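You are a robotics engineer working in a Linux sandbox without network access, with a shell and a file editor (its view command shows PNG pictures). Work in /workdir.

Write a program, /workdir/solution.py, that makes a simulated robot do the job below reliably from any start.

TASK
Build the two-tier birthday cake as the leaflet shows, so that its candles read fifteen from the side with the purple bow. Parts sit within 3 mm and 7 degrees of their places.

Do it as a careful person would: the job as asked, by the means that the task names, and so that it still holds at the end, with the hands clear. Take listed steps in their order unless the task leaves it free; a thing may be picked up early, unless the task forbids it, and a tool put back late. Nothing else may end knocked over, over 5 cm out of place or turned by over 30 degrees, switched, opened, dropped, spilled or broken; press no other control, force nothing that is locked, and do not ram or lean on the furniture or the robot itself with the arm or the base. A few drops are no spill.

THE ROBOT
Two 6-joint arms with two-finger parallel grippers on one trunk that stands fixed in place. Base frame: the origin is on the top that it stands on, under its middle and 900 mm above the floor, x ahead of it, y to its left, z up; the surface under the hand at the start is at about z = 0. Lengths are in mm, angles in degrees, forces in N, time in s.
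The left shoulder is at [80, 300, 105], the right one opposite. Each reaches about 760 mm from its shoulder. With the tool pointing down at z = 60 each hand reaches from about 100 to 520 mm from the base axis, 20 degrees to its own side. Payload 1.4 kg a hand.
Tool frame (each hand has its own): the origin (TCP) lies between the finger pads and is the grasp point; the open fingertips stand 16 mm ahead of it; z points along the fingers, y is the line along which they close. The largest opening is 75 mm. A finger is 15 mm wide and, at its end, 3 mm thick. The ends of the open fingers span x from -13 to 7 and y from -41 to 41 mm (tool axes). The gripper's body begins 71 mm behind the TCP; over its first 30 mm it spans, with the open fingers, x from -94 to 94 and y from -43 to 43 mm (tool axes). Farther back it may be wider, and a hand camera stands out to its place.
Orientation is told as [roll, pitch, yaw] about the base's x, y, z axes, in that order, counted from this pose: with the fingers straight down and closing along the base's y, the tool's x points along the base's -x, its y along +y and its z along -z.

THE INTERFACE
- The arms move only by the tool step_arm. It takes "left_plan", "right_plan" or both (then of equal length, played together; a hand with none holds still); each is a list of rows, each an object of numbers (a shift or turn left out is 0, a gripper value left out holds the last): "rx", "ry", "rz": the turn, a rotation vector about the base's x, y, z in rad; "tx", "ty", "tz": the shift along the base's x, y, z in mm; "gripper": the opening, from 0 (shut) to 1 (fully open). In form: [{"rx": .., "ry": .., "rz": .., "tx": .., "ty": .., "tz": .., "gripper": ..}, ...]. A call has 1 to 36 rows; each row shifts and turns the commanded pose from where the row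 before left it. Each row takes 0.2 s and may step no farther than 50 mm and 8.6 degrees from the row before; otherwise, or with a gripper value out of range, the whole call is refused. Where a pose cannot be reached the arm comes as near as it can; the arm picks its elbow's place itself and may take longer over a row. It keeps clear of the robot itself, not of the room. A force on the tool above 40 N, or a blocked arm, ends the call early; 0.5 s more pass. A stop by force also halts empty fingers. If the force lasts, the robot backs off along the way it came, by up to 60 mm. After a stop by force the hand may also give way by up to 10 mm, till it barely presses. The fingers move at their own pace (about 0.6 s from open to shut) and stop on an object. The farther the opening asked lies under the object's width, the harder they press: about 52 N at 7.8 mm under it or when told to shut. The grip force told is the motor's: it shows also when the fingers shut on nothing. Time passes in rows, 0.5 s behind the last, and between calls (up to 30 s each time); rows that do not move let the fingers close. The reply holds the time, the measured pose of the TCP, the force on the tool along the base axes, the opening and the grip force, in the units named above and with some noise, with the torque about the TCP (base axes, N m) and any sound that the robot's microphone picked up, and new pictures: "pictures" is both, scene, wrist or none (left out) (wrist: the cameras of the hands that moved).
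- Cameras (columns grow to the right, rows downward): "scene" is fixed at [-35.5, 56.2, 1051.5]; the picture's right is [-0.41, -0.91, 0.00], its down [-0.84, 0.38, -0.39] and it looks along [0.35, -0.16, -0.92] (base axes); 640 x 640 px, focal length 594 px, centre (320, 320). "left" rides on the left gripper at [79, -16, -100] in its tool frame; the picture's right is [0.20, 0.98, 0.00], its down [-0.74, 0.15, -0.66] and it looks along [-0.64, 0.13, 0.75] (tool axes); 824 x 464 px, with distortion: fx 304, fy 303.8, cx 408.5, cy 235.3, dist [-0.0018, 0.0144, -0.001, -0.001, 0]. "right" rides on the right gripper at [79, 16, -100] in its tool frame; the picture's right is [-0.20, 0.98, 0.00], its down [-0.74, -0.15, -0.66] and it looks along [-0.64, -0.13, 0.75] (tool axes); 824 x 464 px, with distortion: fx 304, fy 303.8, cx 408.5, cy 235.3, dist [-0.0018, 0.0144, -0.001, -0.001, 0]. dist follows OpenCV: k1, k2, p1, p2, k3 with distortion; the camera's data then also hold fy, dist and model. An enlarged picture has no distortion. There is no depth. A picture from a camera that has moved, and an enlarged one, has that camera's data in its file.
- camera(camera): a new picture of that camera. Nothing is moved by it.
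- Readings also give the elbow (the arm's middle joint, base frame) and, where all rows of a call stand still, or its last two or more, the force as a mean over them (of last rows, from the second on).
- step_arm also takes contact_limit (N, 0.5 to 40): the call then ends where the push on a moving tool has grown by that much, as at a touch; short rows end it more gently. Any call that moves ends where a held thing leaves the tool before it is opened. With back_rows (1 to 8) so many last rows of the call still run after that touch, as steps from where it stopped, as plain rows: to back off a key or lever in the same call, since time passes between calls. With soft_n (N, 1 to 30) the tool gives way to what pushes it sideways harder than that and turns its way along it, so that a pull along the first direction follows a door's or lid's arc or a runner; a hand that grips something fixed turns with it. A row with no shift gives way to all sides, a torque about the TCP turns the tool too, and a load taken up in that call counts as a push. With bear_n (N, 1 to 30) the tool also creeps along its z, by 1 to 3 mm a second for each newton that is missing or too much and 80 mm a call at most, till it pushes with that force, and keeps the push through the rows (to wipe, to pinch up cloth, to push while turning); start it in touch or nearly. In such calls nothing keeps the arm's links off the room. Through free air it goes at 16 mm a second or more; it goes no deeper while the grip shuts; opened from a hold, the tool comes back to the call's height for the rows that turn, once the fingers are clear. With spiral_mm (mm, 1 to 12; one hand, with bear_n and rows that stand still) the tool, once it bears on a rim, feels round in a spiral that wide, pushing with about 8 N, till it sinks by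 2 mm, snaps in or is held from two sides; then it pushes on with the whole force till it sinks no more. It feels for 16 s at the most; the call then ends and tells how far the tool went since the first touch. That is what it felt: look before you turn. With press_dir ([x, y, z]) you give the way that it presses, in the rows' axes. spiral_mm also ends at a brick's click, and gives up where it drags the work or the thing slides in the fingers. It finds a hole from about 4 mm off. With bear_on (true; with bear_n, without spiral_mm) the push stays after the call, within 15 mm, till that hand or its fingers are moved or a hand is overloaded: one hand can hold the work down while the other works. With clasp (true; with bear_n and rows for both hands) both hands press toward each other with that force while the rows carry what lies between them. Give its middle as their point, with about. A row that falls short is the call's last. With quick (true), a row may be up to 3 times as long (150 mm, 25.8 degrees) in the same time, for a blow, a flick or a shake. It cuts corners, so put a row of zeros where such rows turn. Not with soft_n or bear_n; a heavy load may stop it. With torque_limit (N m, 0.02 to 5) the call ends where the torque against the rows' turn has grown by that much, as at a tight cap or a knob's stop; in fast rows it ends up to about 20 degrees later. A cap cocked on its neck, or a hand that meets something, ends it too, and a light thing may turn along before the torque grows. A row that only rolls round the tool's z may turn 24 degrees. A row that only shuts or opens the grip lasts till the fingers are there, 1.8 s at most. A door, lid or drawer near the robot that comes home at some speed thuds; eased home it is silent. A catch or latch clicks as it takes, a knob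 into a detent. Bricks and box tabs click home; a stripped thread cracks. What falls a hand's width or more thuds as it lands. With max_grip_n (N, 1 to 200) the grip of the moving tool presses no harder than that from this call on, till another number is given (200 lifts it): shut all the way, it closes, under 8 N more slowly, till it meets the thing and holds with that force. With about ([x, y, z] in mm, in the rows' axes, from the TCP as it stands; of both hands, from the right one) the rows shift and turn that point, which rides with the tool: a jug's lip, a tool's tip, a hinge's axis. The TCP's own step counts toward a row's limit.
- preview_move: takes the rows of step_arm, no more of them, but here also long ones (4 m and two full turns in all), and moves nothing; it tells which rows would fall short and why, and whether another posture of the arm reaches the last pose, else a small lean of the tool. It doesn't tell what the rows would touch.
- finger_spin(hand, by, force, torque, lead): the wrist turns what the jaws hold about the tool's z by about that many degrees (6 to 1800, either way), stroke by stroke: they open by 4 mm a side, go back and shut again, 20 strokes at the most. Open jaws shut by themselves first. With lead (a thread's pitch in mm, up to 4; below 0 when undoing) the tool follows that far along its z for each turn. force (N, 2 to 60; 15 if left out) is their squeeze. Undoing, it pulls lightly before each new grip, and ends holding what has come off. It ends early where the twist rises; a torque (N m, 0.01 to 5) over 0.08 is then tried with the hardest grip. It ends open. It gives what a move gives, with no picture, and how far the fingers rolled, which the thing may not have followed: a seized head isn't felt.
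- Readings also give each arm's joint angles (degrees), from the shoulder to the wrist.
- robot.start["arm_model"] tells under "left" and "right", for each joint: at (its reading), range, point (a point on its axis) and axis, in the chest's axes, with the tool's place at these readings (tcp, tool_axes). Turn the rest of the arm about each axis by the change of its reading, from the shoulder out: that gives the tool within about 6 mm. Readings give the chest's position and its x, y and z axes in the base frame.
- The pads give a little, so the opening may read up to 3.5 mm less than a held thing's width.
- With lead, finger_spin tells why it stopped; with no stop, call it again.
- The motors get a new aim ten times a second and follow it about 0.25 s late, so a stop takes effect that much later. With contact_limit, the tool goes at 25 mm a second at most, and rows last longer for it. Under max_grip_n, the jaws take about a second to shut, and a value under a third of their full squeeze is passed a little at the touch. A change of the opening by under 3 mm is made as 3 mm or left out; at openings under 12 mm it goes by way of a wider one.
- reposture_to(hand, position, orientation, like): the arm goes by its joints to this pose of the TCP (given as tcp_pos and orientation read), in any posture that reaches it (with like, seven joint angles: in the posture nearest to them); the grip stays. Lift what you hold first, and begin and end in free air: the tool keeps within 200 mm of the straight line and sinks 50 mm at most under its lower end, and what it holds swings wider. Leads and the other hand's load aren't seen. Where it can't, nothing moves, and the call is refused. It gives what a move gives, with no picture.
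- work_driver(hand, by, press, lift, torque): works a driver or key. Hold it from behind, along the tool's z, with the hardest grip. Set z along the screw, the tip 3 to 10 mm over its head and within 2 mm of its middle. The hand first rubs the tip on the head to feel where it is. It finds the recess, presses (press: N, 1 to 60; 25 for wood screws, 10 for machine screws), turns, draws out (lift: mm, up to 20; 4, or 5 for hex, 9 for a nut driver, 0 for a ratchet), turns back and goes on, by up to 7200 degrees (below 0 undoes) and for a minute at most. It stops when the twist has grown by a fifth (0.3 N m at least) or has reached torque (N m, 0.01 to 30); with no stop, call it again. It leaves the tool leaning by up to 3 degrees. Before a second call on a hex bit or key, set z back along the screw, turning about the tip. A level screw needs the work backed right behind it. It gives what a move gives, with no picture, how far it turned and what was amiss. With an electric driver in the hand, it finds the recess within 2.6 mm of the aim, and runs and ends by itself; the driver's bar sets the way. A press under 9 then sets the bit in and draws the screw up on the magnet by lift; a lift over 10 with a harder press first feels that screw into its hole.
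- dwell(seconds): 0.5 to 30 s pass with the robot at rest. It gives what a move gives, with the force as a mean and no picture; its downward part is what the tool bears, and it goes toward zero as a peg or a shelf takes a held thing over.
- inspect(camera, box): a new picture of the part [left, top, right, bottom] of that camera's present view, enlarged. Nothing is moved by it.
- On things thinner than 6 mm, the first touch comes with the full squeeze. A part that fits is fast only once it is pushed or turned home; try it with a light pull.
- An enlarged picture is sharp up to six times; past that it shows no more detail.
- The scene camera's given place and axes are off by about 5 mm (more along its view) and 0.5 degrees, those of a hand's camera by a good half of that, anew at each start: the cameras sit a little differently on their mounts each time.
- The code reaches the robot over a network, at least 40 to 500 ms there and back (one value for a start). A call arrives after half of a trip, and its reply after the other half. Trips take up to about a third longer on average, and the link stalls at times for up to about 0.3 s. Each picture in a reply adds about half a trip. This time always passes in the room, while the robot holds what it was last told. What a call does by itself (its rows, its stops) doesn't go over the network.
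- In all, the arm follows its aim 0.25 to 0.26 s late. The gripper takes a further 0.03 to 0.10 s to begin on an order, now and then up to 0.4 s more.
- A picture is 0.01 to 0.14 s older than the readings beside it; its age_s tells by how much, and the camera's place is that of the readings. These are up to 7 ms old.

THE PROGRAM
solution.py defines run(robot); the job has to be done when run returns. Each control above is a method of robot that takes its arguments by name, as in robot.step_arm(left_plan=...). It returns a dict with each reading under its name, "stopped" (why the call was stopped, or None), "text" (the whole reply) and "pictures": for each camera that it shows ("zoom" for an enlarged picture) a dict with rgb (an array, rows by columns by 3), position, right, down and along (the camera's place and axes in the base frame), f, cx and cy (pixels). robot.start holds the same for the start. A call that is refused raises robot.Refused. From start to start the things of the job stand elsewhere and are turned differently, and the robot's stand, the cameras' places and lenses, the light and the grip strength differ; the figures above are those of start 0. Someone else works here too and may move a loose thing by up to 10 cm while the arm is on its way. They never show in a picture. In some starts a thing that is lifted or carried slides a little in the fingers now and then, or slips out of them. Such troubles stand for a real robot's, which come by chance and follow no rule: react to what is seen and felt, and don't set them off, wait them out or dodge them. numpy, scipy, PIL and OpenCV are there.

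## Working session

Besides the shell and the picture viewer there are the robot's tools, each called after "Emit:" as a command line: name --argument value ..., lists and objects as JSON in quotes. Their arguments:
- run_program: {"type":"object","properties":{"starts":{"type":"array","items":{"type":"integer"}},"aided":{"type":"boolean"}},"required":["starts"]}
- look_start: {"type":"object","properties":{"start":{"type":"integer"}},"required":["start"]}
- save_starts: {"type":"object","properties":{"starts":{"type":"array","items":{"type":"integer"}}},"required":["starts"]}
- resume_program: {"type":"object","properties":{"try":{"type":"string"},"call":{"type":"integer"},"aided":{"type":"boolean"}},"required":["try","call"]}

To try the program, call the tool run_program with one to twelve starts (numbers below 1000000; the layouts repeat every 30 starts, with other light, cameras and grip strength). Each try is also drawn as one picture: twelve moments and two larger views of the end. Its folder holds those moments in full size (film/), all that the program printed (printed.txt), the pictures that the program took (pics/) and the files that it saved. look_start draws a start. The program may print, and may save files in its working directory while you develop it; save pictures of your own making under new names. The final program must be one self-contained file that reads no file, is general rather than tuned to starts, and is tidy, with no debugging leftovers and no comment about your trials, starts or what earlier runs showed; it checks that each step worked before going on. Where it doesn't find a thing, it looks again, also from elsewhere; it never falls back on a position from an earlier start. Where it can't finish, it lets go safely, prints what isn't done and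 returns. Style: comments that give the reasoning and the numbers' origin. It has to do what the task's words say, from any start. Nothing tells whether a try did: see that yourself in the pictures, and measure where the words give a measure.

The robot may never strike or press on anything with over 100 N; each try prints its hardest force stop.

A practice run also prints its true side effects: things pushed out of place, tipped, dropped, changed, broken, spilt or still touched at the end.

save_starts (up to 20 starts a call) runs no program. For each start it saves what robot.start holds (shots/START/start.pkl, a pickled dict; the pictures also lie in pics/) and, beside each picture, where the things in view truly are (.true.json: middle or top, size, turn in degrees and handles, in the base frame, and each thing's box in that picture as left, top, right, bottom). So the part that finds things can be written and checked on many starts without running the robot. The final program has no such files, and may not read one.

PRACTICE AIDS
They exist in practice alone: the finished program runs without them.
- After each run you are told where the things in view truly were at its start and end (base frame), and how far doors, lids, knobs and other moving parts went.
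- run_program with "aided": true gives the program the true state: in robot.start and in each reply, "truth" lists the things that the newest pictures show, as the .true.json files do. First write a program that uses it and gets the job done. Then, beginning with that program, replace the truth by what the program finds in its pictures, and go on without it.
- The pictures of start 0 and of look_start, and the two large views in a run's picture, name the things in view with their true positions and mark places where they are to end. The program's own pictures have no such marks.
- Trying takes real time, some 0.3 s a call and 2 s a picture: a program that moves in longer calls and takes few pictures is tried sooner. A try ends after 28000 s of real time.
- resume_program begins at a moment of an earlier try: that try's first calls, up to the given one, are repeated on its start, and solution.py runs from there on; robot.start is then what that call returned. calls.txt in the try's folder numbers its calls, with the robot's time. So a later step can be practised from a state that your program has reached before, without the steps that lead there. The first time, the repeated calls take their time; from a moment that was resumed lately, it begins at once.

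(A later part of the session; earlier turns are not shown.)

```bash
cd /workdir; cat src/a_geo.py src/b_shapes.py
```

```text
"""Builds the two-tier birthday cake of the leaflet with two arms and their hand cameras.

Every thing has a shape model. One Kalman filter fits these models to their outlines in the
pictures and learns from the same fits how far the arms and cameras are off their readings.
A planner picks grips, hand-overs and paths that keep clear of all that was seen. Each part is
looked at before it is gripped, in the hand and in its place, and is fetched again if need be.

Lengths are in mm and angles in rad. A pose is a 4 x 4 matrix; a twist is (shift, turn).
"""
import functools
import itertools

import cv2
import numpy as np
from scipy import ndimage
from scipy.sparse import csgraph
from scipy.spatial import ConvexHull
from scipy.spatial.transform import Rotation

DEG = np.pi / 180
UP = np.array([0.0, 0.0, 1.0])
HANDS = ("left", "right")
SIDE = {"left": 1, "right": -1}
OTHER = {"left": "right", "right": "left"}


# ---------------------------------------------------------------- poses

def unit(v):
    v = np.asarray(v, float)
    return v / np.maximum(np.linalg.norm(v, axis=-1, keepdims=True), 1e-9)


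def cross(a, b):
    """np.cross for 3-vectors without its overhead, which would rule the outline fits."""
    return a[..., [1, 2, 0]] * b[..., [2, 0, 1]] - a[..., [2, 0, 1]] * b[..., [1, 2, 0]]


def rot(axis, angle):
    """Rotation matrices about axis 0, 1 or 2."""
    angle = np.asarray(angle, float)
    i, j = (axis + 1) % 3, (axis + 2) % 3
    R = np.zeros(angle.shape + (3, 3))
    R[..., axis, axis] = 1
    R[..., i, i] = R[..., j, j] = np.cos(angle)
    R[..., j, i] = np.sin(angle)
    R[..., i, j] = -R[..., j, i]
    return R


def pose(p=(0, 0, 0), R=np.eye(3)):
    p = np.asarray(p, float)
    T = np.zeros(np.broadcast_shapes(p.shape[:-1], R.shape[:-2]) + (4, 4))
    T[..., :3, :3], T[..., :3, 3], T[..., 3, 3] = R, p, 1
    return T


def inv(T):
    R = np.swapaxes(T[..., :3, :3], -1, -2)
    return pose(-(R @ T[..., :3, 3:])[..., 0], R)


def apply(T, points):
    """Points (..., n, 3) carried by poses (..., 4, 4)."""
    return np.asarray(points, float) @ np.swapaxes(T[..., :3, :3], -1, -2) + T[..., None, :3, 3]


def shifted(T, shift):
    return pose(shift) @ T


def from_twist(twist):
    return pose(twist[..., :3], Rotation.from_rotvec(twist[..., 3:]).as_matrix())


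def to_twist(T):
    return np.concatenate([T[..., :3, 3], Rotation.from_matrix(T[..., :3, :3]).as_rotvec()], -1)


def frame(z, y):
    """Rotations with this z axis and with their y axis as near to y as may be."""
    z = unit(z)
    x = unit(cross(np.asarray(y, float), z))
    return np.stack(np.broadcast_arrays(x, cross(z, x), z), -1)


def angle_between(a, b):
    return np.arccos(np.clip((unit(a) * unit(b)).sum(-1), -1, 1))


def spread(n):
    """n directions spread evenly over the sphere (a Fibonacci spiral)."""
    z = 1 - (2 * np.arange(n) + 1) / n
    a = np.arange(n) * np.pi * (3 - np.sqrt(5))
    return np.c_[np.sqrt(1 - z * z) * np.cos(a), np.sqrt(1 - z * z) * np.sin(a), z]


# ---------------------------------------------------------------- kinematics
# The chain of robot.start["arm_model"] in closed form. The joints are, for both arms alike:
# swing, shoulder, elbow, wrist pitch, wrist yaw, roll. The third reading is always 0.

BASE = {hand: np.array([60.0, 300.0 * SIDE[hand], 0.0]) for hand in HANDS}
SHOULDER_OUT, SHOULDER_UP, UPPER_ARM, WRIST_LINK = 20.0, 105.0, 264.0, 74.0
FOREARM, FOREARM_BEND = np.hypot(245.0, 60.0), np.arctan2(60.0, 245.0)
WRIST_TO_TCP = np.array([44.1, 0.0, 166.0])
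TOOL_DOWN = np.diag([-1.0, 1.0, -1.0])
JOINT_MIN = np.array([-145, -88, 16, -88, -88, -118]) * DEG
JOINT_MAX = np.array([145, 118, 175, 88, 88, 118]) * DEG

# The hand cameras' nominal poses in the tool frame, from the data sheet.
CAMERA = {hand: pose((78.6, -16.35 * s, -100), frame((-0.643, 0.1333 * s, 0.754), (-0.738, 0.153 * s, -0.657)))
          for hand, s in SIDE.items()}


def chain(hand, q):
    """The tool's pose and the places of shoulder, elbow, wrist pitch joint and wrist."""
    q = np.asarray(q, float)
    bend = q[..., 1] + q[..., 2] - FOREARM_BEND
    pitch = np.pi - q[..., 1] - q[..., 2] - q[..., 3]
    zero = np.zeros_like(pitch)
    out = np.stack([zero + SHOULDER_OUT, UPPER_ARM * np.sin(q[..., 1]), FOREARM * np.sin(bend),
                    WRIST_LINK * np.sin(pitch)], -1).cumsum(-1)
    high = np.stack([zero + SHOULDER_UP, UPPER_ARM * np.cos(q[..., 1]), FOREARM * np.cos(bend),
                     -WRIST_LINK * np.cos(pitch)], -1).cumsum(-1)
    points = BASE[hand] + np.stack([out * np.cos(q[..., :1]), out * np.sin(q[..., :1]), high], -1)
    R = rot(2, q[..., 0]) @ rot(1, -pitch) @ rot(0, q[..., 4]) @ rot(2, q[..., 5]) @ TOOL_DOWN
    return pose(points[..., 3, :] + R @ WRIST_TO_TCP, R), points


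def forward(hand, q):
    return chain(hand, q)[0]


def inverse(hand, T):
    """Joint angles for tool poses. Out of reach, the elbow comes out beyond its limit."""
    R = T[..., :3, :3]
    wrist = T[..., :3, 3] - R @ WRIST_TO_TCP - BASE[hand]
    swing = np.arctan2(wrist[..., 1], wrist[..., 0])
    M = rot(2, -swing) @ R @ TOOL_DOWN
    yaw = np.arcsin(np.clip(-M[..., 1, 2], -1, 1))
    roll = np.arctan2(M[..., 1, 0], M[..., 1, 1])
    pitch = np.arctan2(-M[..., 0, 2], M[..., 2, 2])
    out = np.hypot(wrist[..., 0], wrist[..., 1]) - SHOULDER_OUT - WRIST_LINK * np.sin(pitch)
    high = wrist[..., 2] - SHOULDER_UP + WRIST_LINK * np.cos(pitch)
    cosine = (out ** 2 + high ** 2 - UPPER_ARM ** 2 - FOREARM ** 2) / (2 * UPPER_ARM * FOREARM)
    fold = np.arccos(np.clip(cosine, -1, 1))
    shoulder = np.arctan2(out, high) - np.arctan2(FOREARM * np.sin(fold), UPPER_ARM + FOREARM * np.cos(fold))
    elbow = fold + FOREARM_BEND
    return np.stack([swing, shoulder, elbow, np.pi - pitch - shoulder - elbow, yaw, roll], -1)


def joint_twists(hand, q, T):
    """6 x 6: the twist, in the axes and about the origin of pose T, of a turn of each joint."""
    tool, points = chain(hand, q)
    swing = rot(2, q[0])
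    yaw_axis = (swing @ rot(1, q[1] + q[2] + q[3] - np.pi))[:, 0]
    axes = np.array([UP, swing[:, 1], swing[:, 1], swing[:, 1], yaw_axis, -tool[:3, 2]])
    through = np.vstack([BASE[hand], points, points[3]])
    return np.hstack([cross(axes, T[:3, 3] - through) @ T[:3, :3], axes @ T[:3, :3]]).T


def weight_torques(q, load):
    """Rough torques (N m) of the arm's weight and a load (kg) at the TCP, one for each joint.

    The masses are guesses for an arm of this size: the filter fits each joint's give to them.
    """
    tool, points = chain("left", q)
    middles = (points[..., :-1, :] + points[..., 1:, :]) / 2
    gripper = tool[..., :3, 3] - tool[..., :3, :3] @ np.array([39.0, 0.0, 106.0])
    centres = np.concatenate([middles, gripper[..., None, :], tool[..., None, :3, 3]], -2)
    masses = np.array([1.3, 1.0, 0.45, 0.9, load])
    swing = rot(2, q[..., 0])
    yaw_axis = (swing @ rot(1, q[..., 1] + q[..., 2] + q[..., 3] - np.pi))[..., 0]
    torques = np.zeros(q.shape)
    for k in range(4):
        moment = masses[k:] @ (centres[..., k:, :] - points[..., k:k + 1, :])
        torques[..., k + 1] = (cross(moment, -UP) * (yaw_axis if k == 3 else swing[..., 1])).sum(-1)
    return torques * 9.81e-3
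# ---------------------------------------------------------------- shapes
# All sizes were measured in enlarged pictures. A shape stands on its origin with z up; x is
# the front (the bow's side) and y is to the right of someone who looks at the front.

FACETS = 24


class Piece:
    """A convex solid. With a colour, its outline is looked for, to within `rough` mm."""

    def __init__(self, corners, colour=None, rough=0.15):
        self.corners, self.colour, self.rough = np.asarray(corners, float), colour, rough
        planes = ConvexHull(self.corners).equations
        planes = planes[np.unique(planes.round(4) + 0.0, axis=0, return_index=True)[1]]
        self.planes = np.resize(planes, (FACETS + 2, 4))
        self.centre = (self.corners.min(0) + self.corners.max(0)) / 2
        self.radius = np.linalg.norm(self.corners - self.centre, axis=1).max()


class Solids:
    """Convex solids in one frame, for tests of sight lines and of clearance."""

    def __init__(self, planes, centres, radii):
        self.planes, self.centres, self.radii = planes, centres, radii

    @classmethod
    def of(cls, pieces):
        return cls(*(np.array([getattr(p, key) for p in pieces]) for key in ("planes", "centre", "radius")))

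    @classmethod
    def join(cls, sets):
        return cls(*(np.concatenate([getattr(s, key) for s in sets]) for key in ("planes", "centres", "radii")))

    def at(self, T):
        normals = self.planes[..., :3] @ T[:3, :3].T
        offsets = self.planes[..., 3] - normals @ T[:3, 3]
        return Solids(np.concatenate([normals, offsets[..., None]], -1), apply(T, self.centres), self.radii)

    def first_hit(self, eye, rays, grow=0.0):
        """How far each unit ray goes from the eye till it meets a solid, grown by `grow`."""
        to_centre = self.centres - eye
        along = np.maximum(to_centre @ rays.T, 0)
        near = (to_centre ** 2).sum(1)[:, None] - along ** 2 < (self.radii[:, None] + max(grow, 0)) ** 2
        hit = np.full(len(rays), np.inf)
        for k in np.flatnonzero(near.any(1)):
            which = np.flatnonzero(near[k])
            normals = self.planes[k, :, :3]
            slope = normals @ rays[which].T + 1e-12
            meet = (grow - normals @ eye - self.planes[k, :, 3])[:, None] / slope
            enter = np.where(slope < 0, meet, 0).max(0, initial=0)
            leave = np.where(slope > 0, meet, np.inf).min(0)
            hit[which] = np.minimum(hit[which], np.where(enter < leave, enter, np.inf))
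        return hit

    def hide(self, eye, points, grow=0.0):
        return self.first_hit(eye, unit(points - eye), grow) < np.linalg.norm(points - eye, axis=1)

    def gap(self, points, radii, far=40.0):
        """The gap of each sphere (..., 3) to the nearest solid: a lower bound, `far` at most."""
        flat = points.reshape(-1, 3).astype(np.float32)
        radii = np.broadcast_to(radii, points.shape[:-1]).ravel().astype(np.float32)
        gaps = np.full(len(flat), far, np.float32)
        if len(flat):
            reach = radii.max() + far
            outside = np.maximum(np.maximum(flat.min(0) - self.centres, self.centres - flat.max(0)), 0)
            x, y, z = flat.T.copy()
            for k in np.flatnonzero(np.linalg.norm(outside, axis=1) < self.radii + reach):
                a, b, c = self.centres[k].astype(np.float32)
                apart = np.sqrt((x - a) ** 2 + (y - b) ** 2 + (z - c) ** 2) - np.float32(self.radii[k]) - radii
                which = np.flatnonzero(apart < gaps)
                planes = self.planes[k].astype(np.float32)
                flat_gap = (planes[:, :3] @ flat[which].T + planes[:, 3:]).max(0) - radii[which]
                gaps[which] = np.minimum(gaps[which], np.maximum(flat_gap, apart[which]))
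        return gaps.reshape(points.shape[:-1])


class Mark:
    """A flat curve, anticlockwise from its visible side, with `colour` round it or inside it."""

    def __init__(self, points, colour, hole=True, rough=0.15):
        self.points, self.colour, self.rough = np.asarray(points, float), colour, rough
        self.tangents = unit(np.roll(self.points, -1, 0) - np.roll(self.points, 1, 0))
        self.normal = unit(cross(self.points - self.points.mean(0), self.tangents).sum(0))
        self.outward = cross(self.tangents, self.normal) * (-1 if hole else 1)


class Shape:
    def __init__(self, name, pieces, marks=(), round_=False):
        self.name, self.pieces, self.marks, self.round = name, pieces, marks, round_
        self.solids = Solids.of(pieces)
        corners = np.vstack([p.corners for p in pieces])
        self.corners = corners[ConvexHull(corners).vertices]
        self.middle = pose((0, 0, corners[:, 2].max() / 2))
        self.radius = np.linalg.norm(corners - self.middle[:3, 3], axis=1).max()

    def samples(self):
        """For each colour, the top's first, some points that have it and some just beside them."""
        cloud = np.random.default_rng(0).uniform(self.corners.min(0) - 9, self.corners.max(0) + 9, (20000, 3))
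        clear, found = self.solids.gap(cloud, 0) > 3, {}
        for colour in dict.fromkeys(p.colour for p in self.pieces[::-1] if p.colour):
            gap = Solids.of([p for p in self.pieces if p.colour == colour]).gap(cloud, 0)
            found[colour] = cloud[gap < -1.2][:20], cloud[clear & (gap < 8)][:24]
        return found

    def skin(self):
        """Up to 60 corners, spread over the shape, that stand for it in tests of clearance."""
        corners = np.vstack([p.corners for p in self.pieces])
        chosen, apart = [], np.linalg.norm(corners - corners.mean(0), axis=1)
        while len(chosen) < 60 and apart.max() > 11:
            chosen.append(corners[apart.argmax()])
            apart = np.minimum(apart, np.linalg.norm(corners - chosen[-1], axis=1))
        return np.array(chosen)

    def moved(self, T, twist):
        """Poses T changed by twists in the shape's own axes, about its middle."""
        return T @ self.middle @ from_twist(twist) @ inv(self.middle)


def circle(radius, z, x=0.0, y=0.0, n=FACETS):
    a = 2 * np.pi * np.arange(n) / n
    return np.c_[x + radius * np.cos(a), y + radius * np.sin(a), np.full(n, z)]


def lathe(profile, colour=None, x=0.0, y=0.0, rough=0.15):
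    """A stack of cones through (z, radius) pairs; 1.004 makes the facets straddle the circle."""
    return [Piece(np.vstack([circle(1.004 * r0, z0, x, y), circle(1.004 * r1, z1, x, y)]), colour, rough)
            for (z0, r0), (z1, r1) in zip(profile, profile[1:]) if z1 > z0]


def box(xs, ys, zs, colour=None, rough=0.15):
    return [Piece(list(itertools.product(xs, ys, zs)), colour, rough)]


def stroke(path):
    """A candle's digit: lines 8 mm wide through (y, z above the digit's foot), 12 mm deep."""
    pieces = []
    for a, b in zip(np.array(path, float), np.array(path[1:], float)):
        turn = np.arctan2(b[1] - a[1], b[0] - a[0]) + np.linspace(-90, 90, 6) * DEG
        cap = 4.1 * np.c_[np.cos(turn), np.sin(turn)]
        pieces.append(Piece([(x, y, z + CANDLE_PEG) for y, z in np.vstack([b + cap, a - cap]) for x in (-6, 6)],
                            "purple", 0.3))
    return pieces


def border(corners, step):
    corners = np.array(corners, float)
    return np.vstack([np.linspace(a, b, int(np.linalg.norm(b - a) / step) + 2)[1:-1]
                      for a, b in zip(corners, np.roll(corners, -1, 0))])


def scallops(radius, depth, count, z):
    ring = circle(1, 0, n=8 * count)
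    return ring * (radius + depth * np.cos(count * np.arctan2(ring[:, 1:2], ring[:, :1]))) + (0, 0, z)


BIG_TOP, SMALL_TOP, SMALL_PEG, CANDLE_PEG = 80.0, 62.0, 8.0, 18.0
PILLAR_HOLES = [(31.9 * a, 31.9 * b) for a in (1, -1) for b in (1, -1)]
ROSE_HOLES = {"yellow rose": [(78.8, 0.0), (-78.8, 0.0)], "red rose": [(0.0, 78.8), (0.0, -78.8)]}
SLOTS = {"candle 1": (30.0, -18.0), "candle 5": (30.0, 18.0)}

BIG_CAKE = Shape("large cake", lathe([(0, 120), (3, 120), (3, 106), (12, 106), (12, 101), (BIG_TOP, 101)]), [
    *(Mark(circle(8, BIG_TOP, x, y), "icing", rough=0.5) for x, y in PILLAR_HOLES),
    *(Mark(circle(4, BIG_TOP, x, y, 12), "icing", rough=0.5) for holes in ROSE_HOLES.values() for x, y in holes),
    Mark(circle(119.8, 3.5, n=120), "gold", False, 0.7)])
PILLAR = Shape("pillar", lathe([(0, 3.5), (7, 7), (32, 7), (32, 12), (37, 12), (42, 9), (80, 9), (85, 12), (94, 12)],
                               "white"), round_=True)
ROSES = {name: Shape(name, lathe([(0, 1), (5, 2.55), (24, 2.55)], "green")
                     + lathe([(24, 7), (33, 15), (37, 15), (47, 7.5)], name.split()[0], rough=1.0), round_=True)
         for name in ROSE_HOLES}
SMALL_CAKE = Shape("small cake", [
    *(p for x, y in PILLAR_HOLES for p in lathe([(0, 3), (SMALL_PEG, 4.5)], None, x, y)),
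    *lathe([(SMALL_PEG, 71), (12, 71), (12, 59), (19, 59), (19, 55.7), (50, 55.7)]),
    *lathe([(SMALL_TOP, 5.9), (98, 5.9), (102, 4.6)], "white"),
    *lathe([(50, 55.7), (59, 55.7), (SMALL_TOP, 52.5)], "pink", rough=0.5)],
    [Mark(scallops(72.5, 1.5, 16, 12), "white", False, 0.4)]
    + [Mark(border([(x + 2.3 * a, y + 5.3 * b, SMALL_TOP) for a, b in ((1, 1), (-1, 1), (-1, -1), (1, -1))], 1.6), "icing")
       for x, y in SLOTS.values()])
CROWN = Shape("crown", lathe([(0, 9.6), (39, 9.6), (46, 15), (58, 16)], "gold", rough=0.25) + lathe([(58, 16), (70, 19)]),
              round_=True)
BLADE = box((-1.8, 1.8), (-5, 5), (0, CANDLE_PEG))
CANDLES = {
    "candle 1": Shape("candle 1", BLADE + stroke([(-7.4, 4), (7.4, 4)]) + stroke([(0.6, 4), (0.6, 42.2), (-8.2, 34.3)])),
    "candle 5": Shape("candle 5", BLADE + stroke([(8, 42.2), (-6, 42.2), (-6.7, 25.6), (-1, 27.4), (6, 24.7), (9.3, 16),
                                                 (6.5, 7.4), (-0.5, 4), (-5.5, 5.5), (-9.2, 9)]))}

PLANK = box((-139.3, 139.3), (-129.3, 129.3), (0, 9), "wood", 0.7)
RAIL_HOLES = (-93, -31, 31, 93)
BOARDS = {
    "left": Shape("trimmings board",
                  PLANK + box((-78, -42), (-120, 120), (9, 44)) + box((42, 78), (-120, 120), (9, 36)),
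                  [Mark(circle(r, z, x, y, n), "wood", rough=0.3)
                   for x, z, r, n in ((-60, 43.5, 7.6, 20), (60, 35.4, 3.3, 12)) for y in RAIL_HOLES]),
    "right": Shape("tier board", PLANK + box((83, 117), (-112, 17), (10, 30)) + lathe([(10, 5), (30, 5)], None, 100, 85)
                   + box((-105, 15), (-80, 40), (10, 22)))}
PAGE = [(96, -210, 3), (96, 210, 3), (-54, 210, 265), (-54, -210, 265)]
LEAFLET = Shape("leaflet", [Piece(PAGE + [(-97, y, 0) for y in (-210, 210)])],
                [Mark(border(PAGE, 9), "white", False, 1.5)])
BOTTLE = Shape("bottle", lathe([(0, 33), (165, 33), (212, 15)]), round_=True)
BOTTLE_CAP = Shape("bottle cap", lathe([(0, 16), (14, 16)], "white"), round_=True)


def finger_part(*sections):
    """From sections (z, least x, greatest x, thickness); y counts from the finger's inner face."""
    return Piece([(x, y, z) for z, x0, x1, thick in sections for x in (x0, x1) for y in (0, thick)])


FINGER_SECTIONS = [(16, -1, 5, 2.5), (4, -12, 7, 5.5), (-28, -40, 8, 15), (-42, -62, 8, 30), (-64, -62, 8, 30)]
FINGER = [finger_part(*FINGER_SECTIONS[:3]), finger_part(*FINGER_SECTIONS[2:]),
          finger_part((-42, -62, -60, 30), (-48, -97, -60, 20), (-60, -97, -60, 20))]
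FINGERS = {s: Solids.of([Piece(p.corners * (1, s, 1)) for p in FINGER]) for s in (1, -1)}
PALM = Solids.of(box((-95, 6), (-47, 47), (-84, -54)) + lathe([(-195, 30), (-80, 30)], None, -44))
LENS = {hand: Solids.of(box((72, 102), (-18 * s - 14, -18 * s + 14), (-126, -96))
                        + box((-20, 80), (-20 * s, 6 * s), (-120, -106))) for hand, s in SIDE.items()}
LINK = {length: Solids.of(lathe([(-35, 38), (length + 35, 38)])) for length in (UPPER_ARM, FOREARM, WRIST_LINK)}


def gripper_solids(hand, width, with_camera=True):
    sets = [FINGERS[s].at(pose((0, s * width / 2, 0))) for s in (1, -1)] + [PALM]
    return Solids.join(sets + [LENS[hand]] * with_camera)


def arm_solids(hand, q, width, with_camera=True):
    tool, points = chain(hand, q)
    across = rot(2, q[0])[:, 1]
    sets = [gripper_solids(hand, width, with_camera).at(tool)]
    sets += [link.at(pose(a, frame(b - a, across))) for link, a, b in zip(LINK.values(), points, points[1:])]
    outward = cross(points[2] - points[3], across)
    sets.append(LINK[WRIST_LINK].at(pose(points[3] - unit(outward) * 10, frame(-outward, across))))
    return Solids.join(sets)
```

```bash
cd /workdir; cat src/c_vision.py
```

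```text
# ---------------------------------------------------------------- pictures

# For each colour the ranges of log(red / green), log(blue / green) and log(green) that it keeps
# in light and shade, each with the width of its soft ends.
ANY = (-9, 9, 1)
COLOURS = {
    "white": ((-0.09, 0.1, 0.05), (-0.12, 0.08, 0.05), (4.8, 9, 0.35)),
    "icing": ((-0.1, 0.5, 0.1), ANY, (4.6, 9, 0.3)),
    "pink": ((0.04, 0.6, 0.025), (-0.03, 0.3, 0.04), (4.2, 9, 0.3)),
    "wood": ((0.14, 0.8, 0.06), (-0.8, -0.03, 0.06), (2.8, 5.2, 0.2)),
    "gold": ((0.0, 0.7, 0.06), (-9, -0.55, 0.15), (3.3, 9, 0.3)),
    "yellow": ((-0.08, 0.3, 0.08), (-9, -0.45, 0.15), (4.0, 9, 0.3)),
    "red": ((0.75, 9, 0.15), (-0.25, 0.5, 0.1), ANY),
    "green": ((-9, -0.2, 0.1), (-9, -0.2, 0.1), (3.5, 9, 0.3)),
    "purple": ((0.35, 9, 0.15), (0.3, 9, 0.1), ANY),
    "label": ((-0.06, 0.9, 0.05), (-9, -0.08, 0.04), (4.4, 9, 0.3)),
}


def likeness(rgb, colour):
    """How well white-balanced pixels fit a colour, from 0 to 1."""
    r, g, b = (np.log(rgb[..., k] + 6) for k in range(3))
    fit = 1
    for x, (low, high, width) in zip((r - g, b - g, g), COLOURS[colour]):
        fit = fit * np.clip(0.5 + np.minimum(x - low, high - x) / (2 * width), 0, 1)
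    return fit


class View:
    """One picture of a hand camera, with the state of both arms when it was taken."""

    def __init__(self, hand, picture, arms):
        self.hand, self.arms = hand, arms
        self.rgb = np.ascontiguousarray(picture["rgb"][..., :3])
        self.f = np.float32([picture["f"], picture.get("fy", picture["f"])])
        self.centre = np.float32([picture["cx"], picture["cy"]]) - 0.5
        self.dist = np.float32(picture.get("dist", np.zeros(5)))
        self.size = np.array(self.rgb.shape[1::-1])
        # Steel, tiles and walls fill most of any picture and are grey: they show the colour cast.
        sample = self.rgb[::6, ::6].reshape(-1, 3).astype(np.float32) + 1
        grey = sample[(sample.min(1) > 50) & (sample.max(1) < 235) & (sample.max(1) < 1.3 * sample.min(1))]
        self.cast = np.median(grey / grey[:, 1:2], axis=0) if len(grey) > 200 else np.ones(3, np.float32)

    def pixels(self, points):
        """Pixels of points given in the camera's frame; those behind it land far outside."""
        depth = np.maximum(points[..., 2], 1e-3)
        x, y = np.clip(points[..., 0] / depth, -3, 3), np.clip(points[..., 1] / depth, -3, 3)
        k1, k2, p1, p2, k3 = self.dist
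        r2 = x * x + y * y
        radial = 1 + r2 * (k1 + r2 * (k2 + r2 * k3))
        return np.stack([x * radial + 2 * p1 * x * y + p2 * (r2 + 2 * x * x),
                         y * radial + p1 * (r2 + 2 * y * y) + 2 * p2 * x * y], -1) * self.f + self.centre

    def rays(self, pixels):
        K = np.array([[self.f[0], 0, self.centre[0]], [0, self.f[1], self.centre[1]], [0, 0, 1]])
        flat = cv2.undistortPoints(np.asarray(pixels, float).reshape(-1, 1, 2), K, self.dist).reshape(-1, 2)
        return np.c_[flat, np.ones(len(flat))]

    def shows(self, pixels, margin=3):
        inside = (pixels > margin) & (pixels < self.size - 1 - margin)
        return inside[..., 0] & inside[..., 1]

    def colours(self, pixels):
        """White-balanced colours at a 2-dimensional array of pixels."""
        return cv2.remap(self.rgb, pixels.astype(np.float32), None, cv2.INTER_LINEAR,
                         borderMode=cv2.BORDER_REPLICATE).astype(np.float32) / self.cast


def outline(shape, eye, step):
    """Points on a shape's outlines as seen from `eye`, about `step` mm apart, in its own frame.

    Gives the points, the directions of the outline there, the ways that lead off the colour,
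    the colours and the model's roughness.
    """
    rows = []
    for piece in shape.pieces:
        if piece.colour is None:
            continue
        sight = -piece.planes[np.argmax(piece.planes[:, :3] @ eye + piece.planes[:, 3]), :3]
        flat = (piece.corners - eye) @ frame(sight, (0.36, 0.48, 0.8))
        if flat[:, 2].min() < 0.1:
            continue
        loop = piece.corners[cv2.convexHull((flat[:, :2] / flat[:, 2:]).astype(np.float32), returnPoints=False)[:, 0]]
        edges = np.roll(loop, -1, 0) - loop
        ends = np.cumsum(np.linalg.norm(cross(edges, unit(loop - eye)), axis=1) + 1e-6)
        at = np.arange(step / 2, ends[-1], step)
        k = np.searchsorted(ends, at)
        points = loop[k] + edges[k] * (1 - (ends[k] - at) / np.diff(ends, prepend=0)[k])[:, None]
        rows.append((points, unit(edges[k]), points - piece.centre, piece))
    for mark in shape.marks:
        if unit(eye - mark.points[0]) @ mark.normal > 0.2:
            rows.append((mark.points, mark.tangents, mark.outward, mark))
    if not rows:
        return None
    points, tangents, outward = (np.vstack([row[k] for row in rows]) for k in range(3))
    counts = [len(row[0]) for row in rows]
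    off = unit(cross(points - eye, tangents))
    off *= np.sign((off * outward).sum(1))[:, None]
    on_piece = np.repeat([isinstance(row[3], Piece) for row in rows], counts)
    colours = np.repeat([row[3].colour for row in rows], counts)
    keep = ~shape.solids.hide(eye, points + 0.3 * off * on_piece[:, None] + 4 * unit(eye - points) * ~on_piece[:, None], -0.2)
    # Where the same colour goes on behind an edge, the edge does not show.
    for colour in set(colours[on_piece]):
        which = np.flatnonzero(keep & on_piece & (colours == colour))
        same = [p.colour == colour for p in shape.pieces]
        solids = Solids(shape.solids.planes[same], shape.solids.centres[same], shape.solids.radii[same])
        keep[which] = ~solids.hide(eye, eye + 3 * (points[which] + 0.8 * off[which] - eye))
    return points[keep], tangents[keep], off[keep], colours[keep], np.repeat([row[3].rough for row in rows], counts)[keep]


class Lines:
    """Short lines across a shape's outline in one view, scored for where the true edge lies."""

    def __init__(self, view, shape, T, hidden, spread_):
        """T: the shape in the camera's frame; spread_: the covariance of its twist."""
        self.count = 0
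        eye = inv(T)[:3, 3]
        distance = np.linalg.norm(eye - shape.middle[:3, 3])
        found = outline(shape, eye, max(2.5 * distance / view.f[0], shape.radius / 22))
        if found is None or len(found[0]) == 0:
            return
        points, tangents, off = found[:3]
        self.whole = len(points)
        pixels, along, beside = view.pixels(apply(T, np.stack([points, points + 0.1 * tangents, points + 0.1 * off])))
        keep = view.shows(pixels)
        keep[keep] = ~hidden(points[keep])
        if keep.sum() < 8:
            return
        points, _, off, self.colours, rough = (a[keep] for a in found)
        self.pixels, along = pixels[keep], unit((along - pixels)[keep])
        normals = along[:, ::-1] * (1, -1)
        scale = (normals * (beside - pixels)[keep]).sum(1) / 0.1
        self.normals, scale = normals * np.sign(scale)[:, None], np.abs(scale)
        self.count, self.points = len(points), points
        self.J = np.hstack([off, cross(points - shape.middle[:3, 3], off)]) * scale[:, None]
        self.noise = np.hypot(0.4, rough * scale)
        self.doubt = np.sqrt(((self.J @ spread_) * self.J).sum(1))
        self.reach = int(np.clip(3 * np.percentile(self.doubt, 80) + 2 * self.noise.max() + 2, 4, 40))
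        self.score_edges(view, along)

    def score_edges(self, view, along):
        """An edge is a sharp change that has the colour on its inner side and not on its outer."""
        t = np.arange(-self.reach - 3, self.reach + 4)
        grid = self.pixels[:, None] + t[:, None] * self.normals[:, None]
        rgb = sum(view.colours(grid + k * along[:, None]) for k in (-0.8, 0, 0.8)) / 3
        fits = np.zeros(rgb.shape[:2], np.float32)
        for colour in set(self.colours):
            fits[self.colours == colour] = likeness(rgb[self.colours == colour], colour)
        change = rgb[:, 2:] - rgb[:, :-2]
        grey = change.mean(-1, keepdims=True)
        sharp = np.sqrt(grey[..., 0] ** 2 + 2 * ((change - grey) ** 2).sum(-1))
        before, here, after = sharp[:, 1:-3], sharp[:, 2:-2], sharp[:, 3:-1]
        inner, outer = np.maximum(fits[:, :-6], fits[:, 1:-5]), np.minimum(fits[:, 6:], fits[:, 5:-1])
        score = here / (here + 14) * (0.1 + 0.9 * inner) * (1 - 0.6 * outer)
        self.score = np.where((here >= before) & (here > after), score, 0)
        self.where = t[3:-3] + np.clip(0.5 * (after - before) / (2 * here - before - after + 1e-6), -0.5, 0.5)

    def field(self, blur):
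        """Each line's edge scores, blurred so that a near miss still counts, with zeros at its ends."""
        t = np.arange(-self.reach, self.reach + 1)
        near = np.exp(-2 * ((t[:, None] - t) / max(self.reach / 7, 1.0) ** blur) ** 2).astype(np.float32)
        return np.pad(np.sqrt(np.sqrt(self.score.astype(np.float32) ** 4 @ near)), ((0, 0), (1, 1)))

    def refine(self, twist, spread_):
        """Least squares on the nearest good edges: the twist, its information and the share that fits.

        Blur and exposure move all edges outward or inward alike; that shift is a seventh unknown.
        """
        J = np.c_[self.J, np.ones(self.count)]
        prior = np.zeros((7, 7))
        prior[:6, :6], prior[6, 6] = np.linalg.inv(spread_), 1 / 0.3 ** 2
        start = np.r_[twist, 0]
        x, rows = start.copy(), np.arange(self.count)
        for slack in (1.5, 1.2, 0.9, 0.7, 0.6, 0.6):
            miss = self.where - (J @ (x - start))[:, None]
            pull = self.score * np.exp(-0.5 * (miss / np.hypot(slack, self.noise)[:, None]) ** 2)
            k = pull.argmax(1)
            self.trust = pull[rows, k] / (pull[rows, k] + 0.15) * 1.15
            # Neighbouring points err alike: a whole outline counts as 25 independent ones at most.
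            weight = self.trust / self.noise ** 2 * min(1, 25 / self.count)
            H = (J.T * weight) @ J
            x = x + np.linalg.solve(H + prior, J.T @ (weight * miss[rows, k]) - prior @ x)
        self.edges = self.where[rows, k]
        information = H[:6, :6] - np.outer(H[:6, 6], H[6, :6]) / (H[6, 6] + prior[6, 6])
        return x[:6], information, float(np.minimum(pull[rows, k] / 0.35, 1).mean())


def search(sets, twist, spread_, rng):
    """The twist, within the spread, that puts most of these Lines on edges (cross-entropy method)."""
    root = np.linalg.cholesky(spread_ + 1e-12 * np.eye(6))
    mean, cloud = np.linalg.solve(root, twist), np.eye(6) * 1.2
    for blur in np.linspace(1, 0, 5):
        tries = np.vstack([mean, mean + rng.standard_normal((400, 6)) @ cloud.T])
        merit = -0.5 * (tries ** 2).sum(1)
        for lines in sets:
            shifts = np.rint((tries @ root.T - twist) @ lines.J.T).astype(int) + lines.reach + 1
            merit += 60 * lines.field(blur)[np.arange(lines.count), np.clip(shifts, 0, 2 * lines.reach + 2)].mean(1)
        best = tries[np.argsort(-merit)[:25]]
        mean, cloud = best[0], np.linalg.cholesky(np.cov(best.T) + 1e-4 * np.eye(6))
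    return root @ mean


# ---------------------------------------------------------------- the filter

class ArmState:
    """An arm at one moment: joint readings, their last direction of travel, opening and load."""

    def __init__(self, q, travel, width, load=0.0):
        self.q, self.travel, self.width, self.load = q, travel, width, load


class Thing:
    """A shape with its pose: in the base frame, or in the tool frame of the hand that holds it."""

    def __init__(self, shape, T):
        self.shape, self.T, self.hand, self.index = shape, T, None, None


# An arm's unknowns: joint offsets, give under weight (per N m), play, the camera's twist on its
# mount, the twist of the arm's foot, and a remainder for each joint that holds only near the
# present posture. Means and spreads are those that calibrations of this robot come to.
OFFSET, GIVE, PLAY, MOUNT, FOOT, REST = (slice(6 * k, 6 * k + 6) for k in range(6))
REST_SPREAD = np.array([0.12, 0.06, 0.08, 0.14, 0.14, 0.15]) * DEG
ARM_MEAN = np.r_[np.array([0, 0, -0.5, 0, 0, 0, 0, 0.07, 0.15, 0.26, 0.4, 0, -0.16, -0.03, 0, -0.06, -0.1, -0.09]) * DEG,
                 np.zeros(10), -1 * DEG, np.zeros(7)]
ARM_SPREAD = np.r_[np.array([0.4, 0.8, 1, 3, 2, 3, 0.001, 0.06, 0.15, 0.25, 0.4, 0.001, *[0.06] * 6]) * DEG,
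                   [2.5] * 3, [0.25 * DEG] * 3, 15, 6, 5, 0.4 * DEG, 0.6 * DEG, 0.01 * DEG, REST_SPREAD]
ARMS_SIZE = 2 * len(ARM_MEAN)


def carry(T):
    """6 x 6: a frame's twist as the twist of a pose T that rides on it."""
    R, p = T[:3, :3], T[:3, 3]
    return np.block([[R.T, (cross(np.eye(3), p) @ R).T], [np.zeros((3, 3)), R.T]])


class World:
    """A Kalman filter over the errors of both arms and the poses of all things."""

    def __init__(self, arms):
        self.errors = {hand: ARM_MEAN.copy() for hand in HANDS}
        self.block = {"left": slice(0, ARMS_SIZE // 2), "right": slice(ARMS_SIZE // 2, ARMS_SIZE)}
        self.P = np.diag(np.tile(ARM_SPREAD ** 2, 2))
        self.things, self.first, self.arms = [], arms, arms
        self.rng = np.random.default_rng(0)

    # -- arms

    def arm_moved(self, hand, state):
        """Takes new readings. The remainder fades over some 25 degrees of travel."""
        before, self.arms = self.arms.get(hand), {**self.arms, hand: state}
        if before is not None:
            keep = np.exp(-np.linalg.norm(state.q - before.q) / (25 * DEG))
            rest = np.arange(len(self.P))[self.block[hand]][REST]
            self.errors[hand][REST] *= keep
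            self.P[rest] *= keep
            self.P[:, rest] *= keep
            self.P[rest, rest] += (1 - keep ** 2) * REST_SPREAD ** 2

    def is_present(self, hand, state):
        return np.abs(state.q - self.arms[hand].q).max() < 0.5 * DEG

    def forget_arms(self):
        """Keeps of the arms only that the fingertips lay within some 3 mm of their first readings."""
        self.P[:ARMS_SIZE], self.P[:, :ARMS_SIZE] = 0, 0
        self.P[:ARMS_SIZE, :ARMS_SIZE] = np.diag(np.tile(ARM_SPREAD ** 2, 2))
        for hand, state in self.first.items():
            T = self.tool(hand, self.first)
            effect, extra = self.arm_effect(hand, state, T)
            spread_, information = effect @ self.P @ effect.T + extra, np.diag([1 / 3 ** 2] * 3 + [0] * 3)
            miss = to_twist(inv(T) @ forward(hand, state.q))
            self.update(effect, spread_, information,
                        spread_ @ np.linalg.solve(np.eye(6) + information @ spread_, information @ miss))

    def foot(self, hand):
        return pose(BASE[hand]) @ from_twist(self.errors[hand][FOOT]) @ pose(-BASE[hand])

    def slip(self, hand, q, load, travel=0, rest=0):
        """By how much the joints truly stand off the readings q."""
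        e = self.errors[hand]
        return e[OFFSET] + e[GIVE] * weight_torques(q, load) + e[PLAY] * travel + e[REST] * rest

    def true_joints(self, hand, state):
        return state.q + self.slip(hand, state.q, state.load, state.travel, self.is_present(hand, state))

    def tool(self, hand, arms=None):
        return self.foot(hand) @ forward(hand, self.true_joints(hand, (arms or self.arms)[hand]))

    def chain_at(self, hand, q, load=0.0):
        """Where the tool and the joints truly are at readings q (..., 6)."""
        tool, points = chain(hand, q + self.slip(hand, q, load))
        return self.foot(hand) @ tool, apply(self.foot(hand), points)

    def readings_for(self, hand, T, load=0.0, travel=0, rest=0):
        """What the joints read when the tool truly stands at poses T (..., 4, 4)."""
        q = inverse(hand, inv(self.foot(hand)) @ T)
        return q - self.slip(hand, q - self.errors[hand][OFFSET], load, travel, rest)

    def mount(self, hand):
        return CAMERA[hand] @ from_twist(self.errors[hand][MOUNT])

    def camera(self, view):
        return self.tool(view.hand, view.arms) @ self.mount(view.hand)

    def arm_effect(self, hand, state, T):
        """How the unknowns move a pose T that rides on the hand, and the spread that they leave out."""
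        T = inv(self.foot(hand)) @ T
        J = joint_twists(hand, self.true_joints(hand, state), T)
        present = self.is_present(hand, state)
        effect = np.zeros((6, len(self.P)))
        effect[:, self.block[hand]] = np.hstack([J, J * weight_torques(state.q, state.load), J * state.travel,
                                                 np.zeros((6, 6)), carry(shifted(T, -BASE[hand])), J * present])
        return effect, (J * REST_SPREAD ** 2) @ J.T * (not present)

    def arm_solids(self, hand, state, with_camera=True):
        return arm_solids(hand, self.true_joints(hand, state), state.width, with_camera).at(self.foot(hand))

    # -- things

    def add(self, shape, T, spread_):
        thing = Thing(shape, T)
        thing.index = slice(len(self.P), len(self.P) + 6)
        self.P = np.pad(self.P, (0, 6))
        self.things.append(thing)
        self.reset(thing, T, spread_)
        return thing

    def remove(self, thing):
        keep = np.delete(np.arange(len(self.P)), thing.index)
        self.P = self.P[np.ix_(keep, keep)]
        self.things.remove(thing)
        for k, other in enumerate(self.things):
            other.index = slice(ARMS_SIZE + 6 * k, ARMS_SIZE + 6 * k + 6)

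    def reset(self, thing, T, spread_):
        thing.T = T
        self.P[thing.index] = self.P[:, thing.index] = 0
        self.loosen(thing, spread_)

    def loosen(self, thing, spread_):
        """Adds doubt: (mm, degrees) for all axes alike, or six numbers along the thing's own."""
        spread_ = np.repeat(spread_, 6 // len(spread_)) * np.repeat([1, DEG], 3)
        if thing.shape.round:
            spread_[5] = 1e-3
        self.P[thing.index, thing.index] += np.diag(spread_ ** 2)

    def where(self, thing, arms=None):
        return self.tool(thing.hand, arms) @ thing.T if thing.hand else thing.T

    def hand_to(self, thing, hand):
        """From now on the thing rides on this hand, or on none."""
        T = self.where(thing)
        change = np.eye(len(self.P))
        for holder, sign in ((thing.hand, 1), (hand, -1)):
            if holder:
                change[thing.index] += sign * self.arm_effect(holder, self.arms[holder], T @ thing.shape.middle)[0]
        self.P = change @ self.P @ change.T
        thing.hand, thing.T = hand, inv(self.tool(hand)) @ T if hand else T

    def solids(self, without=(), arms=None):
        return [t.shape.solids.at(self.where(t, arms)) for t in self.things if t not in without]

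    def blockers(self, view, without=()):
        arms = [self.arm_solids(hand, state, hand != view.hand) for hand, state in view.arms.items()]
        return Solids.join(arms + self.solids(without, view.arms))

    # -- measuring

    def seen_from(self, view, thing):
        """The thing in the camera's frame, how the unknowns move it there, and its spread there."""
        T = inv(self.camera(view)) @ self.where(thing, view.arms)
        middle = self.where(thing, view.arms) @ thing.shape.middle
        effect, extra = np.zeros((6, len(self.P))), np.diag([0.1 ** 2] * 3 + [(0.05 * DEG) ** 2] * 3)
        effect[:, thing.index] = np.eye(6)
        if thing.hand != view.hand:
            for hand, sign in ((thing.hand, 1), (view.hand, -1)):
                if hand:
                    part, more = self.arm_effect(hand, view.arms[hand], middle)
                    effect, extra = effect + sign * part, extra + more
        effect[:, self.block[view.hand]][:, MOUNT] = -carry(T @ thing.shape.middle)
        return T, effect, effect @ self.P @ effect.T + extra

    def lines(self, view, thing, T, spread_):
        """The Lines of a thing if it stood at T in the camera's frame, or None if it is out of sight."""
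        centre = (T @ thing.shape.middle)[:3, 3]
        if angle_between(centre, UP) > 1.0 + thing.shape.radius / np.linalg.norm(centre):
            return None
        camera, blockers = self.camera(view), self.blockers(view, [thing])
        lines = Lines(view, thing.shape, T, lambda points: blockers.hide(camera[:3, 3], apply(camera @ T, points), 0.7), spread_)
        return lines if lines.count else None

    def fit(self, view, thing, guess=None):
        """Fits the outline in one view. Gives the lines and what they tell, or None if out of sight."""
        T, effect, spread_ = self.seen_from(view, thing)
        middle = thing.shape.middle
        twist = np.zeros(6) if guess is None else to_twist(inv(T @ middle) @ guess @ middle)
        small = np.diag([0.3 ** 2] * 3 + [(0.2 * DEG) ** 2] * 3)
        for turn in range(4):
            wide = turn == 0 and guess is None
            lines = self.lines(view, thing, thing.shape.moved(T, twist), spread_ if wide else small)
            if lines is None:
                return None
            before = twist
            if wide and lines.reach > 5:
                twist = search([lines], twist, spread_, self.rng)
                continue
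            twist, lines.information, lines.share = lines.refine(twist, spread_)
            if np.abs(lines.J @ (twist - before)).max() < 1.0:
                break
        lines.twist, lines.effect, lines.spread, lines.T = twist, effect, spread_, thing.shape.moved(T, twist)
        lines.surprise = float(np.sqrt(twist @ np.linalg.solve(spread_, twist)))
        return lines

    def update(self, effect, spread_, information, twist):
        """The Kalman update for a relative pose that was found to be off by `twist`."""
        gain = self.P @ effect.T
        step = gain @ np.linalg.solve(spread_, twist)
        self.P = self.P - gain @ np.linalg.solve(np.eye(6) + information @ spread_, information) @ gain.T
        self.P = (self.P + self.P.T) / 2
        for hand in HANDS:
            self.errors[hand] += step[self.block[hand]]
        for thing in self.things:
            thing.T = thing.shape.moved(thing.T, step[thing.index])

    def measure(self, view, thing, guess=None, need=0.5):
        """Fits a thing and, if at least `need` of its outline is found, learns from it."""
        lines = self.fit(view, thing, guess)
        if lines is not None and lines.share >= need:
            self.update(lines.effect, lines.spread, lines.information, lines.twist)
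        return lines
```

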